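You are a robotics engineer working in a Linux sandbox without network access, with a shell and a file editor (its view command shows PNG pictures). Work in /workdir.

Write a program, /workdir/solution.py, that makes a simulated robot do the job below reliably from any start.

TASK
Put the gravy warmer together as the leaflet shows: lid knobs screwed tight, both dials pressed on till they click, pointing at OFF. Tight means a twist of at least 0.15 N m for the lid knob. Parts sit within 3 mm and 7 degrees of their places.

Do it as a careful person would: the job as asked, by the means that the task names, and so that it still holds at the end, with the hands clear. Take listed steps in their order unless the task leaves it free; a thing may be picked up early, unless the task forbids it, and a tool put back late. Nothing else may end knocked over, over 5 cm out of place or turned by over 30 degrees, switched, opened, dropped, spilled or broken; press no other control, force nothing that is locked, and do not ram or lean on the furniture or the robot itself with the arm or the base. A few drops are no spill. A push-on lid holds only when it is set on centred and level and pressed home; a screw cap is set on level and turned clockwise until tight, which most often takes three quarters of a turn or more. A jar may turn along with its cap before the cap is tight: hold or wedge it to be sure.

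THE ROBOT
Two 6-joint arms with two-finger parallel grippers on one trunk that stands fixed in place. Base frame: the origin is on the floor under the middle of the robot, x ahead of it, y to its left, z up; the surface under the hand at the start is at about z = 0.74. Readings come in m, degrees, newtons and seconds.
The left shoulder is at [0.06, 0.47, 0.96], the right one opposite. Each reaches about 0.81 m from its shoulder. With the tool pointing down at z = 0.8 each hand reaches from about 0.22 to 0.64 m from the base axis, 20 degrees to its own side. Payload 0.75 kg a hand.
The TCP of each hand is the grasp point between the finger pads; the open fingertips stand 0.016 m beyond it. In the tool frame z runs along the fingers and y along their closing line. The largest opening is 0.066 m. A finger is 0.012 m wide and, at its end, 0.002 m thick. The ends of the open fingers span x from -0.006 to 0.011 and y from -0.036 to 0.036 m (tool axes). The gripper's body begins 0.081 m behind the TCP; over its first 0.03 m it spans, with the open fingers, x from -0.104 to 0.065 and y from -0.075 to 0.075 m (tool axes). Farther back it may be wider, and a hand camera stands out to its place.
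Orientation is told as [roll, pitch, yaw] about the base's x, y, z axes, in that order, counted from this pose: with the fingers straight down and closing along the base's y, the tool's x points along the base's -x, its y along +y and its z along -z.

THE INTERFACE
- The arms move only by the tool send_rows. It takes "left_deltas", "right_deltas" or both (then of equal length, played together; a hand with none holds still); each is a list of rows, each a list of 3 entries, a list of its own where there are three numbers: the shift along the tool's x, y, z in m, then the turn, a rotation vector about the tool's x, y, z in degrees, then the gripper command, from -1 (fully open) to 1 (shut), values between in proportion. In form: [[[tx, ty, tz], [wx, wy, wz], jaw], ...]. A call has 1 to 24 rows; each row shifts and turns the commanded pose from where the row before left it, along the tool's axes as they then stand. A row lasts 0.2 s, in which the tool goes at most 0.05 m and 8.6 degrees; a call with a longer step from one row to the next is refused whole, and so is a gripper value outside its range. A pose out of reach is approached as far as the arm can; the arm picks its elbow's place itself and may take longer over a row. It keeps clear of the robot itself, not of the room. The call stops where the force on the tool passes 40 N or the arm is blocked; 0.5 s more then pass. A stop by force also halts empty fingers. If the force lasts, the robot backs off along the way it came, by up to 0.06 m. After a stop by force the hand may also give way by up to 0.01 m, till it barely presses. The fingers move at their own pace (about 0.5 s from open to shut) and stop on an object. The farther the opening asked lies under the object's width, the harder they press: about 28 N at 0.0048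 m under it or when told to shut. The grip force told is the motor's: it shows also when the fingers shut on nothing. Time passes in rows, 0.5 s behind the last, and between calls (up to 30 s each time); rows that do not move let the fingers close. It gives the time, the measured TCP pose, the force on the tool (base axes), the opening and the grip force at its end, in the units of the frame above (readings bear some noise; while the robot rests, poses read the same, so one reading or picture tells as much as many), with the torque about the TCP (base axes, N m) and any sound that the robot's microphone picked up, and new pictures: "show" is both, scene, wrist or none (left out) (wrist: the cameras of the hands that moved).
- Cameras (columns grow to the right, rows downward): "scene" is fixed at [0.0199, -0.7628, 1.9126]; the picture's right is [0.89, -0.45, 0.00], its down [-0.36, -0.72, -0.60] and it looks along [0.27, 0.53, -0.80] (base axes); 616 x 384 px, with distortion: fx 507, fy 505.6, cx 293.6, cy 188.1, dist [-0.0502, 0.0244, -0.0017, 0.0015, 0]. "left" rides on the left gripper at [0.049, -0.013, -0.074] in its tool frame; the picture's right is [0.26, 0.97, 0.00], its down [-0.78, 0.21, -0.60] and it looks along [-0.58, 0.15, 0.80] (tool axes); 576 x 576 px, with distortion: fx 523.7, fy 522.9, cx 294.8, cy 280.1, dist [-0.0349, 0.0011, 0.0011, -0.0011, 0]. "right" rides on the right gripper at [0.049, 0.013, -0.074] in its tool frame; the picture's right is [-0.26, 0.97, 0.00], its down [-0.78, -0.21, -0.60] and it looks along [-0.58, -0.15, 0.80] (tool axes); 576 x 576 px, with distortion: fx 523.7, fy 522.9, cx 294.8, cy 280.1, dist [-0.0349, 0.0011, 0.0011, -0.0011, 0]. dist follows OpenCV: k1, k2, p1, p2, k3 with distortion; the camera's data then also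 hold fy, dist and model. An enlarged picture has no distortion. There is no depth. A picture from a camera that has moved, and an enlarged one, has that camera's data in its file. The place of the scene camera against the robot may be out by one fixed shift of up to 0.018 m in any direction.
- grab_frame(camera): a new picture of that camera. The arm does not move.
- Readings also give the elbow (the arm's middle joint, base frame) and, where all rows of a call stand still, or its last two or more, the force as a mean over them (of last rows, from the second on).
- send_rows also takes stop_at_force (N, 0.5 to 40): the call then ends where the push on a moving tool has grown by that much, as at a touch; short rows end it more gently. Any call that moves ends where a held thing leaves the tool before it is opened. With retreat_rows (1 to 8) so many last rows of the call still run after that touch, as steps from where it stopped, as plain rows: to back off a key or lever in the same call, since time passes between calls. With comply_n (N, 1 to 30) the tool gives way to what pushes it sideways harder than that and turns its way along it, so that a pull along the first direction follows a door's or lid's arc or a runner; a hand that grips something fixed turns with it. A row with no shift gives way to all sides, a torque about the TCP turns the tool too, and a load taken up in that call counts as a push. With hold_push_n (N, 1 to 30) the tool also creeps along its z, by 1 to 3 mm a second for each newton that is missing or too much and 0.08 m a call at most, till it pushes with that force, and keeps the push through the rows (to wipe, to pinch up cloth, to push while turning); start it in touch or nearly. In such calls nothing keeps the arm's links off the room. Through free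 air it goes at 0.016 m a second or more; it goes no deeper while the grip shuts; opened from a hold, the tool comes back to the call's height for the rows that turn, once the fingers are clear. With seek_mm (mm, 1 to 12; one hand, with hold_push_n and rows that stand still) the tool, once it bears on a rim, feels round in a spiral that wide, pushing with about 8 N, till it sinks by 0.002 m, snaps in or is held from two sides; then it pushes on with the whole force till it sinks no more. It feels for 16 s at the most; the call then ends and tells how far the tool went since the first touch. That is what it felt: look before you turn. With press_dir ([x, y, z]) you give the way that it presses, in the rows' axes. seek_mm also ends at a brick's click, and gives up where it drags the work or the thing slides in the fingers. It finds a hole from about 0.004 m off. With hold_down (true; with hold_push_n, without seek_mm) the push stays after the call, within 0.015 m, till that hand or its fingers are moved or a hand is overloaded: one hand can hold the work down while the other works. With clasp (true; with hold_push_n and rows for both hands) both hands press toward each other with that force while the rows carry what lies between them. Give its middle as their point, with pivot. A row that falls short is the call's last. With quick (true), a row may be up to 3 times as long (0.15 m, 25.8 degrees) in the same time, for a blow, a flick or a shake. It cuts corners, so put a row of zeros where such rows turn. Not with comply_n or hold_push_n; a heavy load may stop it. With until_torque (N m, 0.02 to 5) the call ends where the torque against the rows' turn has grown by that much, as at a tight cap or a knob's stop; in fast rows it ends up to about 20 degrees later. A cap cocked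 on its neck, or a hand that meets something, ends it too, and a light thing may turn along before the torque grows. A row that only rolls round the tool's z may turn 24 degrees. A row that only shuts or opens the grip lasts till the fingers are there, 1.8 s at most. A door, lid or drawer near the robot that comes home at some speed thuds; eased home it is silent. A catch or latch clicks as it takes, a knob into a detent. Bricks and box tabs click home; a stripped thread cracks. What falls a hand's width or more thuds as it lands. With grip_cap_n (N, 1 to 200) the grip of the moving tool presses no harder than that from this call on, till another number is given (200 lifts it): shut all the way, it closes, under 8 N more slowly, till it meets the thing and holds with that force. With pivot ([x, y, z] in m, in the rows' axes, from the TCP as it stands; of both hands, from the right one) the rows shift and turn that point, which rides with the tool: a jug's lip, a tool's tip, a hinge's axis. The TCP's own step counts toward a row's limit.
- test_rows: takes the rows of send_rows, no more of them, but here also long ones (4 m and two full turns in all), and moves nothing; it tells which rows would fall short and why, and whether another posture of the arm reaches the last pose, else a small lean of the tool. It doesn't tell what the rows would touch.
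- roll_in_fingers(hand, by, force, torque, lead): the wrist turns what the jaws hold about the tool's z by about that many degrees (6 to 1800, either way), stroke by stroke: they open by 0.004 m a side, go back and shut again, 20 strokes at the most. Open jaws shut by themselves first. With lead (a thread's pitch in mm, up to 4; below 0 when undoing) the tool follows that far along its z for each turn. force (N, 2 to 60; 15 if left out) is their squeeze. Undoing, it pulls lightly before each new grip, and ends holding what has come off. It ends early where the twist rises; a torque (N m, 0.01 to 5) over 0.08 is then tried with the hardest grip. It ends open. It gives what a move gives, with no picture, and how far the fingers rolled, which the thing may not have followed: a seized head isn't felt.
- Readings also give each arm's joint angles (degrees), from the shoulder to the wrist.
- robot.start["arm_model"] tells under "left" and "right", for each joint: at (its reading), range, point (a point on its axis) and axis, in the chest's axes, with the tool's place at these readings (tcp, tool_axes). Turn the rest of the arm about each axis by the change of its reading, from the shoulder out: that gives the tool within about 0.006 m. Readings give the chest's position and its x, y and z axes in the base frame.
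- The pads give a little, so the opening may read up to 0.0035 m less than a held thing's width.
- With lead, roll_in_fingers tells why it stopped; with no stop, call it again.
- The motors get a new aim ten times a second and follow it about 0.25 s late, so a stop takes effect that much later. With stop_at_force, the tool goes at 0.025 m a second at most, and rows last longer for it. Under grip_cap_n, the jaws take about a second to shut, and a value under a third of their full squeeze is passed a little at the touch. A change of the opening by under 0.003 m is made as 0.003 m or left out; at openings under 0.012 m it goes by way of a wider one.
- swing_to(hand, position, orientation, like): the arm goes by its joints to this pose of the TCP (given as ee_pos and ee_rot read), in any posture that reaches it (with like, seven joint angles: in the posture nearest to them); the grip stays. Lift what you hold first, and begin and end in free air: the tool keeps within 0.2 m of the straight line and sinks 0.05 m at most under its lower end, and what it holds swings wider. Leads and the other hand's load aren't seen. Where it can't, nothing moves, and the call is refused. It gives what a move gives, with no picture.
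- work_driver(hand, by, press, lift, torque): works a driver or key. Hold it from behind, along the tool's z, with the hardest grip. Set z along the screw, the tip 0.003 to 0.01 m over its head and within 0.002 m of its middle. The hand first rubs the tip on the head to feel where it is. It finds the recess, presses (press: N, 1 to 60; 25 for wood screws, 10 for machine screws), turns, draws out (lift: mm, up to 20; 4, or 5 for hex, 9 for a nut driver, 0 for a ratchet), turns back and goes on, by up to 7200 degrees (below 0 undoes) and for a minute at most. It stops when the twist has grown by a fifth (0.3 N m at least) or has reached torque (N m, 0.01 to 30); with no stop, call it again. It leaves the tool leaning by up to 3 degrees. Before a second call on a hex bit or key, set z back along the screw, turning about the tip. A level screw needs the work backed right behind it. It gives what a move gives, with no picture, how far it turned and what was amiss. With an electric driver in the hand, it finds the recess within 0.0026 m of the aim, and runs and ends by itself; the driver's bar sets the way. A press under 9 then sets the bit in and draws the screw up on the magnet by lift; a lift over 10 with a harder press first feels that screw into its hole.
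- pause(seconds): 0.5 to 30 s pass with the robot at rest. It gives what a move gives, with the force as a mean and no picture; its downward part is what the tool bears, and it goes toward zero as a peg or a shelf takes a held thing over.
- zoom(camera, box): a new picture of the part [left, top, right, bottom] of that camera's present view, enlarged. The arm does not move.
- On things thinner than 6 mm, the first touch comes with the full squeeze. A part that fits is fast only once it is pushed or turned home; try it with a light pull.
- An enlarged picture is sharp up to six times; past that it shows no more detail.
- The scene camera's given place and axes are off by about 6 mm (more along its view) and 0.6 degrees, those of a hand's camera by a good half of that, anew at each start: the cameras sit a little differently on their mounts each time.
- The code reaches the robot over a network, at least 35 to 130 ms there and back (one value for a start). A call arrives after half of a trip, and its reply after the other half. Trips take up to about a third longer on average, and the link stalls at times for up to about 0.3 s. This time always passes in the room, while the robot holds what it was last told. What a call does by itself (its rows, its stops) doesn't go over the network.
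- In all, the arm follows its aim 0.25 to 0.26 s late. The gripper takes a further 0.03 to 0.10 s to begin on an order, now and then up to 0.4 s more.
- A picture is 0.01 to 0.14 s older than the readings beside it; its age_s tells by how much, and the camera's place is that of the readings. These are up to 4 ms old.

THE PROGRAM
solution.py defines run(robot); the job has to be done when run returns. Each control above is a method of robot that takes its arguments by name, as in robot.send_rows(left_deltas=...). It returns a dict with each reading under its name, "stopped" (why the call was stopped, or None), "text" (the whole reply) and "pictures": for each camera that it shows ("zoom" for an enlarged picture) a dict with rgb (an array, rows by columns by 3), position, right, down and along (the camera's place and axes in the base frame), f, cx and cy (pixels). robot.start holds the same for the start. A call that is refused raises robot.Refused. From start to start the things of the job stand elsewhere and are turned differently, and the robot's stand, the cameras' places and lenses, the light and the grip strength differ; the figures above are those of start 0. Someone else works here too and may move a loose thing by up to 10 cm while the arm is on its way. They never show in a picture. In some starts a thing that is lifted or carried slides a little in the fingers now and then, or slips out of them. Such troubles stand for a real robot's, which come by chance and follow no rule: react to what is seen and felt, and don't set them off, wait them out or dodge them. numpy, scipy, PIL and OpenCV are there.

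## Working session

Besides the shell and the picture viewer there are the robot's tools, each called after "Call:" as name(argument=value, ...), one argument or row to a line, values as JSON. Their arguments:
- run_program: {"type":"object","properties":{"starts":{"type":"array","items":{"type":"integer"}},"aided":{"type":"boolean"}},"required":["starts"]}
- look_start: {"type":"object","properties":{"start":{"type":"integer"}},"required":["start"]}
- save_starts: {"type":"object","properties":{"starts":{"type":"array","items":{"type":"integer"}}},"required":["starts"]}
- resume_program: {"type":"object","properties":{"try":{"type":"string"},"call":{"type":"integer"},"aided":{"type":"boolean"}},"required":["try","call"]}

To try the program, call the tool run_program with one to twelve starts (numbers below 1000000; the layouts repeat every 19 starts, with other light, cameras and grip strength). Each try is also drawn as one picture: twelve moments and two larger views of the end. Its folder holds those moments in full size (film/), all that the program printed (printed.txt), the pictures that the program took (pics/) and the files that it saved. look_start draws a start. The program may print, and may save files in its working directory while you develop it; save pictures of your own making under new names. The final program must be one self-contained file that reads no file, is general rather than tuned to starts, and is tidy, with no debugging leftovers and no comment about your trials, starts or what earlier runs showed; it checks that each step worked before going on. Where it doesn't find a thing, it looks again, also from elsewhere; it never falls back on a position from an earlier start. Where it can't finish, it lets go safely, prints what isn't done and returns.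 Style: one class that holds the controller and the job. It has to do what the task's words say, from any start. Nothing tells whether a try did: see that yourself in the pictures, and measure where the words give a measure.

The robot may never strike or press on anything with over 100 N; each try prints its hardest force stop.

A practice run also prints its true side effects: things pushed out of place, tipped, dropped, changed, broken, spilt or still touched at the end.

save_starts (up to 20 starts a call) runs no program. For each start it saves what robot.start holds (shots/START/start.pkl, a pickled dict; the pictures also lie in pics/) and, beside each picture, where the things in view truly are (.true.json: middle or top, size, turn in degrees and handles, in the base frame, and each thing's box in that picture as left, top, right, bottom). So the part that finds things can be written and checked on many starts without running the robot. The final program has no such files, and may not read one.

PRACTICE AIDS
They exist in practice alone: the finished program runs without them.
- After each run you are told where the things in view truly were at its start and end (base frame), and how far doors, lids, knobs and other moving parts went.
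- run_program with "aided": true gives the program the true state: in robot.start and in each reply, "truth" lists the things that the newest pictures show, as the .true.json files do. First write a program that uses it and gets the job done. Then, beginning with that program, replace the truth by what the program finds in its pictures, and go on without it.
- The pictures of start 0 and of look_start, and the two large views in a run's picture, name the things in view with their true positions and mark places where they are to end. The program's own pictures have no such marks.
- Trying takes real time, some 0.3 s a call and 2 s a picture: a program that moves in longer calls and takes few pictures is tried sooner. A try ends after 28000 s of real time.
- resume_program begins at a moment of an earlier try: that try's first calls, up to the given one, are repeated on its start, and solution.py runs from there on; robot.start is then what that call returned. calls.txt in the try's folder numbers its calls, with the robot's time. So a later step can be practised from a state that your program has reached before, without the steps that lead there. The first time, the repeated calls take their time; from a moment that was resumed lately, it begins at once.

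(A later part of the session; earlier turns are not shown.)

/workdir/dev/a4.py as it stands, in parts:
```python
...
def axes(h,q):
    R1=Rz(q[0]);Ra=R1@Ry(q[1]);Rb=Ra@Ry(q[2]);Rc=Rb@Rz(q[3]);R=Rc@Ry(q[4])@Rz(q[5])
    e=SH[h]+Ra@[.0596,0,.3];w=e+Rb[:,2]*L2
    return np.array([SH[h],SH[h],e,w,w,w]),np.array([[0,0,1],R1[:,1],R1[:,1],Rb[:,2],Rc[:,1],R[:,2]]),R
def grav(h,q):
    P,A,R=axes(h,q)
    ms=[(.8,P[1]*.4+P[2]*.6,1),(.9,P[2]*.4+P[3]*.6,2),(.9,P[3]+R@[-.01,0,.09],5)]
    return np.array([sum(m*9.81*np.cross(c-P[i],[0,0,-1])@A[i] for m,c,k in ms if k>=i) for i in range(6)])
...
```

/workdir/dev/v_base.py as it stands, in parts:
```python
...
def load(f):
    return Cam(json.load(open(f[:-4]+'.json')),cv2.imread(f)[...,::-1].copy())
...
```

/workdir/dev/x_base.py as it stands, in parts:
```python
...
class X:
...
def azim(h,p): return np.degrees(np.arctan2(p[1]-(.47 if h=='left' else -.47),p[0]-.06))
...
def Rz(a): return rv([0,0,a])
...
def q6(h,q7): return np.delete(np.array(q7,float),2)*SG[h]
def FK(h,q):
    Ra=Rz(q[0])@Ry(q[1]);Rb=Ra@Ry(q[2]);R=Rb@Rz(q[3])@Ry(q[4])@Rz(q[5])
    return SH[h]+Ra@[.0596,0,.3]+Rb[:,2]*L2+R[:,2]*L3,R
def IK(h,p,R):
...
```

Call:
run_program(
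  starts=[1,5],
  aided=true,
)

```text
start 1: the program ran to its end; ended at 119 s after 149 calls; force stops 0; side effects: none; picture: runs/007_start1/film.png
truly, at the start (base frame, m): gravy warmer middle [0.467, 0.042, 0.786], turned -92.0 degrees; red crock middle [0.646, 0.386, 0.786], turned -10.0 degrees; crock lid middle [0.39, 0.286, 0.772], turned -89.0 degrees; knob collar middle [0.541, 0.404, 0.757], turned -89.0 degrees; cream crock middle [0.549, -0.257, 0.79], turned -93.0 degrees; crock lid middle [0.357, -0.298, 0.772], turned -159.0 degrees; knob collar middle [0.602, -0.384, 0.757], turned -111.0 degrees; lid knob middle [0.486, 0.412, 0.765], turned 71.0 degrees; heat dial middle [0.328, 0.417, 0.761], turned 134.0 degrees; lid knob middle [0.494, -0.409, 0.765], turned -83.0 degrees; heat dial middle [0.465, -0.467, 0.749], turned -40.0 degrees; left crock board middle [0.468, 0.325, 0.746], turned -89.0 degrees; right crock board middle [0.485, -0.331, 0.746], turned -83.0 degrees
truly, at the end (base frame, m): gravy warmer middle [0.467, 0.042, 0.786], turned -92.0 degrees; red crock middle [0.646, 0.386, 0.786], turned -10.0 degrees; crock lid middle [0.39, 0.286, 0.772], turned -89.0 degrees; cream crock middle [0.549, -0.257, 0.79], turned -93.0 degrees; crock lid middle [0.357, -0.298, 0.772], turned -159.0 degrees; lid knob middle [0.486, 0.412, 0.765], turned 71.0 degrees; heat dial middle [0.328, 0.417, 0.761], turned 134.0 degrees; lid knob middle [0.494, -0.409, 0.765], turned -83.0 degrees; left crock board middle [0.468, 0.325, 0.746], turned -89.0 degrees; right crock board middle [0.485, -0.331, 0.746], turned -83.0 degrees; warmer leaflet middle [0.809, 0.042, 0.873], turned -80.0 degrees
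time: 3.5
left_ee_pos: [0.3505, 0.4691, 0.9934]
left_ee_rot: [0.1, 1.4, 0.0]
left_wrist_force: [8.8, 0.0, 1.5]
left_torque: [0.02, 0.03, 0.05]
left_width: 0.066
left_gripper_force: 0.0
left_joint angles: [0.2, -10.4, 0.0, 114.4, -0.1, 77.3, 0.2]
left_elbow: [0.064, 0.47, 1.2661]
right_ee_pos: [0.3509, -0.469, 0.9932]
right_ee_rot: [0.0, 1.5, 0.0]
right_wrist_force: [10.8, 0.2, 3.3]
right_torque: [-0.08, 0.31, -0.03]
right_width: 0.066
right_gripper_force: 0.0
right_joint angles: [0.2, -10.2, 0.0, 114.3, 0.0, 77.5, 0.2]
right_elbow: [0.0661, -0.4701, 1.2659]
chest position: [0.0001, -0.0001, 0.9599]
chest axes: [[1.0, -0.0001, 0.0], [0.0001, 1.0, 0.0], [0.0, 0.0, 1.0]]
time: 117.9
left_ee_pos: [0.3503, 0.4692, 0.9933]
left_ee_rot: [0.1, 1.4, 0.0]
left_wrist_force: [7.9, -0.1, 1.0]
left_torque: [0.0, 0.0, 0.03]
left_width: 0.066
left_gripper_force: 0.0
left_joint angles: [0.2, -10.4, 0.0, 114.5, -0.1, 77.3, 0.2]
left_elbow: [0.064, 0.47, 1.2661]
right_ee_pos: [0.4133, 0.0539, 0.8415]
right_ee_rot: [-0.1, -42.2, 56.1]
right_wrist_force: [-11.7, -15.9, 29.1]
right_torque: [-0.41, 0.16, 0.05]
right_width: 0.0
right_gripper_force: 21.8
right_joint angles: [56.0, 41.1, 0.0, 80.5, 0.1, 16.2, -0.2]
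right_elbow: [0.1949, -0.2691, 1.1471]
right joints allow a turn about the tool's z of: [170.0, -170.0]
chest position: [-0.0003, -0.0003, 0.9599]
chest axes: [[1.0, 0.0, 0.0005], [0.0, 1.0, 0.0003], [-0.0005, -0.0003, 1.0]]
up right t=118.8 err [ -4.2  -6.5 -37.6] [-2.8  1.9  0. ] F [-0.7, -0.8, -6.4] T [0.19, -0.14, 0.01] w 0.0 22.1 q [56.0, 39.7, 0.0, 79.5, 0.1, 26.3, -0.2]

start 5: the program ran to its end; ended at 128 s after 150 calls; force stops 0; side effects: none; picture: runs/007_start5/film.png
truly, at the start (base frame, m): gravy warmer middle [0.495, 0.035, 0.786], turned -93.0 degrees; red crock middle [0.596, 0.3, 0.79], turned -89.0 degrees; crock lid middle [0.443, 0.297, 0.772], turned -89.0 degrees; knob collar middle [0.608, 0.398, 0.757], turned 27.0 degrees; cream crock middle [0.577, -0.217, 0.79], turned -91.0 degrees; crock lid middle [0.378, -0.257, 0.772], turned 25.0 degrees; knob collar middle [0.467, -0.162, 0.757], turned -96.0 degrees; lid knob middle [0.55, 0.411, 0.765], turned 45.0 degrees; heat dial middle [0.408, 0.419, 0.761], turned -41.0 degrees; lid knob middle [0.569, -0.433, 0.753], turned 12.0 degrees; heat dial middle [0.392, -0.373, 0.756], turned 60.0 degrees; right crock board middle [0.502, -0.254, 0.746], turned -91.0 degrees; left crock board middle [0.521, 0.337, 0.746], turned -89.0 degrees
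truly, at the end (base frame, m): gravy warmer middle [0.495, 0.035, 0.786], turned -93.0 degrees; red crock middle [0.596, 0.3, 0.79], turned -89.0 degrees; crock lid middle [0.443, 0.297, 0.772], turned -89.0 degrees; knob collar middle [0.608, 0.398, 0.757], turned 27.0 degrees; cream crock middle [0.577, -0.217, 0.79], turned -91.0 degrees; crock lid middle [0.378, -0.257, 0.772], turned 25.0 degrees; lid knob middle [0.55, 0.411, 0.765], turned 45.0 degrees; heat dial middle [0.408, 0.419, 0.761], turned -41.0 degrees; lid knob middle [0.569, -0.433, 0.753], turned 12.0 degrees; right crock board middle [0.502, -0.254, 0.746], turned -91.0 degrees; left crock board middle [0.521, 0.337, 0.746], turned -89.0 degrees; warmer leaflet middle [0.833, 0.046, 0.873], turned -99.0 degrees
time: 3.4
left_ee_pos: [0.3503, 0.469, 0.9929]
left_ee_rot: [-0.1, 1.6, 0.0]
left_wrist_force: [10.1, -1.4, 1.5]
left_torque: [-0.03, 0.22, 0.04]
left_width: 0.066
left_gripper_force: 0.0
left_joint angles: [0.1, -10.3, 0.0, 114.5, 0.1, 77.5, 0.0]
left_elbow: [0.065, 0.4699, 1.2662]
right_ee_pos: [0.3509, -0.4682, 0.9929]
right_ee_rot: [0.1, 1.7, -0.1]
right_wrist_force: [10.7, 1.0, 2.0]
right_torque: [0.05, 0.23, -0.03]
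right_width: 0.066
right_gripper_force: 0.0
right_joint angles: [0.3, -10.1, 0.0, 114.2, 0.1, 77.6, 0.3]
right_elbow: [0.066, -0.47, 1.2658]
chest position: [0.0, -0.0, 0.9601]
chest axes: [[1.0, -0.0001, 0.0], [0.0001, 1.0, 0.0], [0.0, 0.0, 1.0]]
time: 126.6
left_ee_pos: [0.3501, 0.4691, 0.9928]
left_ee_rot: [-0.1, 1.6, 0.0]
left_wrist_force: [8.9, -0.8, 1.9]
left_torque: [-0.05, 0.21, 0.06]
left_width: 0.066
left_gripper_force: 0.1
left_joint angles: [0.1, -10.3, 0.0, 114.5, 0.1, 77.4, 0.0]
left_elbow: [0.065, 0.4699, 1.2662]
right_ee_pos: [0.4425, 0.0467, 0.8387]
right_ee_rot: [-0.2, -42.2, 53.5]
right_wrist_force: [-13.5, -18.9, 28.6]
right_torque: [-0.3, 0.24, 0.0]
right_width: 0.0
right_gripper_force: 19.2
right_joint angles: [53.5, 43.4, 0.0, 76.8, -0.6, 17.7, 0.5]
right_elbow: [0.2079, -0.2699, 1.1373]
right joints allow a turn about the tool's z of: [170.0, -170.0]
chest position: [-0.0005, -0.0002, 0.9601]
chest axes: [[1.0, 0.0, 0.0006], [0.0, 1.0, 0.0003], [-0.0006, -0.0003, 1.0]]
up right t=127.9 err [ -4.4  -7.6 -38.5] [-2.9  2.  -0.2] F [-0.6, -0.5, -6.2] T [0.12, -0.13, -0.02] w 0.0 19.6 q [53.5, 41.6, 0.0, 75.9, -0.4, 28.0, 0.3]
```

```bash
cd /workdir; cat > dev/plot.py <<'E'
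import numpy as np,cv2
COL=[(200,0,0),(0,0,220),(0,150,0),(0,140,200),(160,0,160),(120,120,0),(0,0,0),(120,120,120)]
def panel(series,title='',w=320,h=240,line=True):
    im=np.full((h,w,3),255,'u1');a=np.vstack([np.c_[x,y] for x,y in series]);lo,hi=a.min(0),a.max(0)+1e-9
    f=lambda x,y:(int(35+(x-lo[0])/(hi[0]-lo[0])*(w-45)),int(h-20-(y-lo[1])/(hi[1]-lo[1])*(h-40)))
    for k,(x,y) in enumerate(series):
        P=[f(*p) for p in zip(x,y)]
        for p in P: cv2.circle(im,p,2,COL[k%8],-1)
        if line: cv2.polylines(im,[np.array(P)],False,COL[k%8],1,cv2.LINE_AA)
    T=lambda s,p:cv2.putText(im,s,p,0,.4,(0,0,0),1,cv2.LINE_AA)
    T(title,(60,12));T('%.3g'%lo[1],(0,h-20));T('%.3g'%hi[1],(0,22));T('%.4g'%lo[0],(35,h-4));T('%.4g'%hi[0],(w-45,h-4))
    return im
def grid(ps,cols,out='v/a.png'):
    while len(ps)%cols: ps=ps+[ps[0]*0+255]
    cv2.imwrite(out,np.vstack([np.hstack(ps[i:i+cols]) for i in range(0,len(ps),cols)]))
E
cat > dev/a8.py <<'E'
import sys; sys.path.insert(0,'dev')
from a4 import *
from plot import *
from scipy.optimize import least_squares
h='right'
def qm(d):
    q0=q6(h,d[h+'_joint angles'])
    def r(q):
        p,R=FK(h,q);return np.r_[(q-q0)/.03,(p-d[h+'_ee_pos'])/1e-4]
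    s=least_squares(r,q0);return s.x
LL=[pickle.load(open(f'runs/007_start{s}/log.pkl','rb')) for s in(1,5)]
ps=[]
for tag in('j0','j1'):
    D=[np.array([[IK(h,*d['cmd'][h]),qm(d)] for d in L if d['tag']==tag]) for L in LL]
    print(D[0][0,0],D[1][0,0],grav(h,D[0][0,0]),grav(h,D[1][0,0]))
    for j in range(6): ps.append(panel([(X[:,0,j]-X[0,0,j],X[:,0,j]-X[:,1,j]) for X in D],f'{tag} lag joint {j}'))
grid(ps,6)
for L in LL[:1]:
  for d in [d for d in L if d['tag'] in('press','up')][::2]:
    pc,Rc=d['cmd'][h];A=Rz(azim(h,pc))
    print(round(pc[2]*1000),np.round(A.T@(d[h+'_ee_pos']-pc*[1,1,0])*1000,1),IK(h,pc,Rc)-qm(d),np.round(A.T@d[h+'_wrist_force']),A.T@d[h+'_torque'],d['stopped'])
d=LL[0][5];print(axes(h,qm(d))[0][2]*1000,d['right_elbow'])
E
rm v/a.png; python3 dev/a8.py
```

```text
[ 11.68   5.83 114.86   0.1   59.45  11.73] [ 11.68   5.83 114.86   0.1   59.45  11.73] [0.   5.74 3.73 0.01 0.08 0.  ] [0.   5.74 3.73 0.01 0.08 0.  ]
[56.03 34.95 77.61  0.1  29.58  0.1 ] [53.62 37.14 73.67  0.1  31.33  0.1 ] [ 0.    9.41  4.47 -0.    0.56  0.  ] [ 0.    9.63  4.52 -0.    0.56  0.  ]
856 [ -1.8  -0.6 852.4] [ 0.08 -0.23 -0.01 -0.2  -0.49  0.3 ] [ 2. -1.  4.] [ 0.03  0.29 -0.01] None
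848 [ -2.2  -0.1 844.6] [-0.   -0.16 -0.1   0.1  -0.47 -0.2 ] [ 4. -1.  5.] [0.05 0.34 0.01] None
840 [ -1.    0.2 842.2] [-0.03  0.34 -0.07  0.1  -0.49 -0.1 ] [ 0. -0.  6.] [ 0.04  0.33 -0.05] None
832 [  1.7   0.1 842. ] [-0.02  0.91  0.15  0.1  -0.38 -0.1 ] [-6.  0. 14.] [-0.02  0.41  0.  ] None
824 [  4.4   0.1 841.8] [-0.02  1.52  0.26  0.1  -0.17 -0.1 ] [-11.   1.  18.] [-0.02  0.37  0.02] None
816 [  6.6   0.2 841.7] [-0.03  2.18  0.33  0.1  -0.05 -0.1 ] [-11.  -0.  21.] [0.06 0.38 0.  ] None
808 [  9.    0.2 841.8] [-0.03  2.84  0.39  0.1   0.1  -0.1 ] [-16.  -0.  25.] [-0.03  0.39 -0.07] None
800 [ 11.6   0.3 841.5] [-0.02  3.49  0.41 -0.1   0.29  0.2 ] [-20.   1.  29.] [-0.1   0.43  0.05] None
[ 148.49 -452.11 1252.24] [0.1481, -0.452, 1.252]
```

View /workdir/v/a.png

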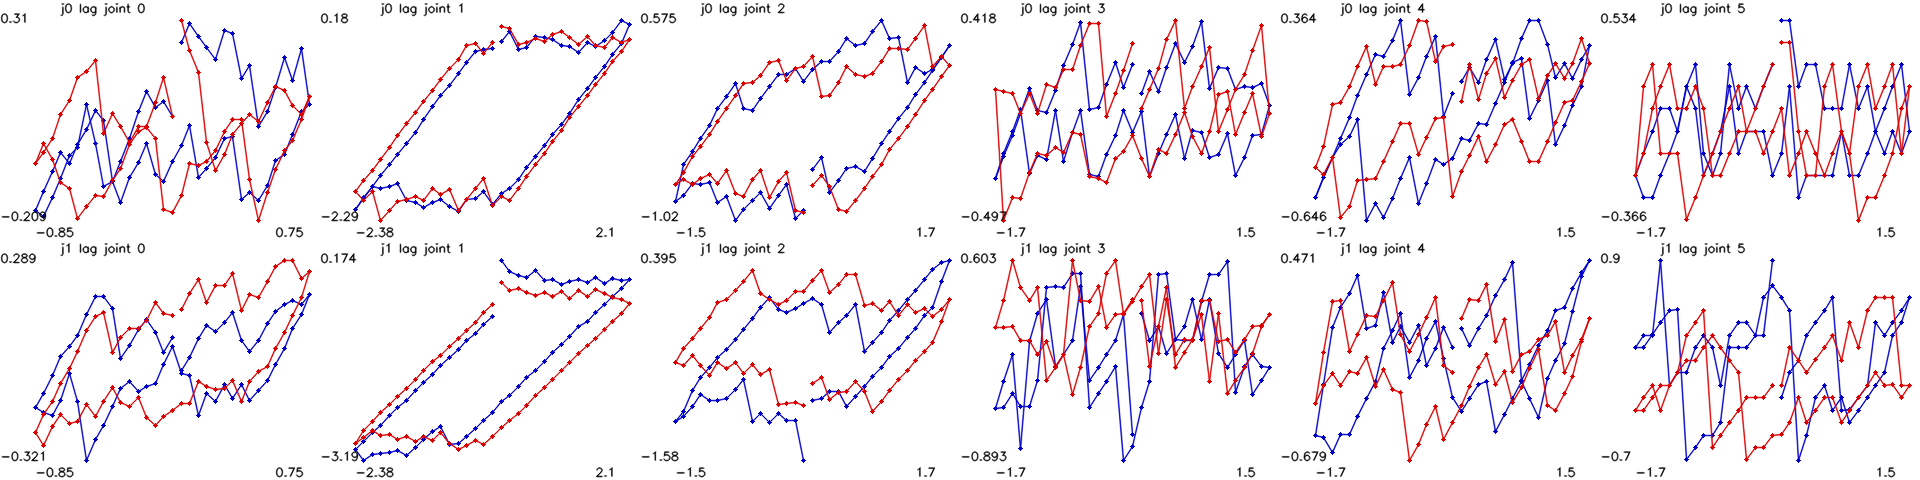

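```bash
cd /workdir; cat > dev/a9.py <<'E'
import sys; sys.path.insert(0,'dev')
from a4 import *
h='right'
for s,tag in((1,'j1'),(5,'j0')):
  L=pickle.load(open(f'runs/007_start{s}/log.pkl','rb'))
  D=[d for d in L if d['tag']==tag]
  Q=np.array([q6(h,d[h+'_joint angles']) for d in D])
  for j in range(6): print(j,' '.join('%d'%round(v*10) for v in np.diff(Q[:,j])))
E
python3 dev/a9.py
```

```text
0 0 0 0 1 0 0 1 1 0 0 1 0 0 1 0 0 0 0 0 0 0 0 -1 0 -1 0 -1 0 -2 0 -1 0 0 -1 0 -1 0 0 0 0 0 -2 -1 0 0 -1 -1 0 0 0 0 1 0 0 0 1 2 0 0 0 1 1 0
1 3 2 2 0 3 2 2 1 1 2 0 3 0 2 1 0 0 0 0 0 0 0 0 0 0 0 0 0 0 0 0 0 0 0 0 -1 -5 -1 0 0 0 -2 -1 -1 -1 -1 -3 0 0 0 0 0 0 0 0 0 0 0 0 0 0 0 0
2 -5 -1 -2 0 -2 0 -5 0 0 -1 -1 -1 0 0 -1 0 -1 0 0 0 0 0 0 0 0 0 2 1 1 1 0 2 4 0 0 0 5 0 0 0 0 0 0 0 0 0 1 1 2 0 0 0 0 0 0 0 0 0 0 -3 -1 0 -1
3 3 0 3 0 1 1 -2 -1 1 0 11 -1 0 2 1 0 0 -5 0 0 -2 -5 2 -4 1 0 -6 -1 7 1 2 0 -8 0 0 0 -11 -1 0 -1 -1 6 1 -1 -2 0 -1 -1 -1 8 -7 -1 0 6 0 0 -3 8 0 0 0 -1 10
4 2 0 0 0 0 0 8 0 0 0 0 1 0 0 0 0 1 1 0 0 1 -2 -2 0 0 0 -4 -1 0 0 -2 -3 -3 0 0 0 -5 0 0 1 0 0 0 -1 0 -2 -1 -2 -2 0 0 0 4 1 -1 4 0 2 0 3 0 0 2
5 -1 0 -1 0 0 0 10 1 0 0 -4 2 0 0 0 1 0 2 0 0 0 0 -3 0 -3 0 2 1 -13 -2 -2 0 2 0 -1 -1 5 0 -1 0 0 -13 -1 0 0 0 -1 0 1 -5 11 0 1 -1 0 2 4 -3 0 1 2 1 -5
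0 1 1 3 1 0 0 0 0 1 0 0 0 1 1 0 0 0 0 0 0 0 -1 -2 -1 0 0 0 0 -1 0 0 0 -3 -1 0 0 0 0 0 0 -1 0 -1 -1 -1 -1 0 0 0 0 0 0 1 0 2 0 1 1 0 0 0 0 2
1 2 3 1 1 2 1 1 2 2 0 3 2 0 2 1 0 0 0 0 0 0 0 0 0 0 0 0 0 0 -2 0 -5 0 0 0 -4 -1 -2 0 -2 -1 -1 0 -1 -4 -1 -2 0 0 0 0 0 0 0 0 0 0 0 0 0 1 3 0
2 -1 -4 0 0 -3 0 0 -1 -3 0 -2 0 -1 -1 -1 0 0 0 0 0 0 0 0 1 0 0 1 3 0 1 0 4 1 0 0 1 1 1 0 0 1 1 0 0 5 0 1 0 0 0 0 0 0 0 0 0 0 0 0 -1 -3 -2 0
3 0 0 0 0 5 0 0 0 5 0 0 0 0 0 5 0 -3 0 0 -3 -1 1 0 -2 -2 0 0 -1 0 -2 -2 0 -1 0 -1 -1 -3 -1 0 -1 -1 -1 0 0 -1 0 -7 1 1 2 0 2 0 1 0 1 0 0 1 5 0 0 0
4 -1 3 0 0 3 0 0 1 3 0 0 2 0 0 2 0 0 -1 0 0 0 -1 -2 -2 -1 0 0 -2 0 0 0 -5 -1 0 0 -3 -1 0 0 0 -1 -1 0 0 -4 0 -2 0 -1 1 0 0 0 3 0 1 1 0 0 1 3 0 1
5 1 5 3 1 -3 0 4 2 -2 0 3 0 0 5 -2 0 1 0 0 -1 0 -4 -2 0 0 -2 -2 0 0 -4 0 0 -2 -1 -3 0 0 0 0 0 0 -4 -1 -1 -5 0 3 0 -1 0 0 3 1 0 2 4 1 0 0 1 0 0 0
```

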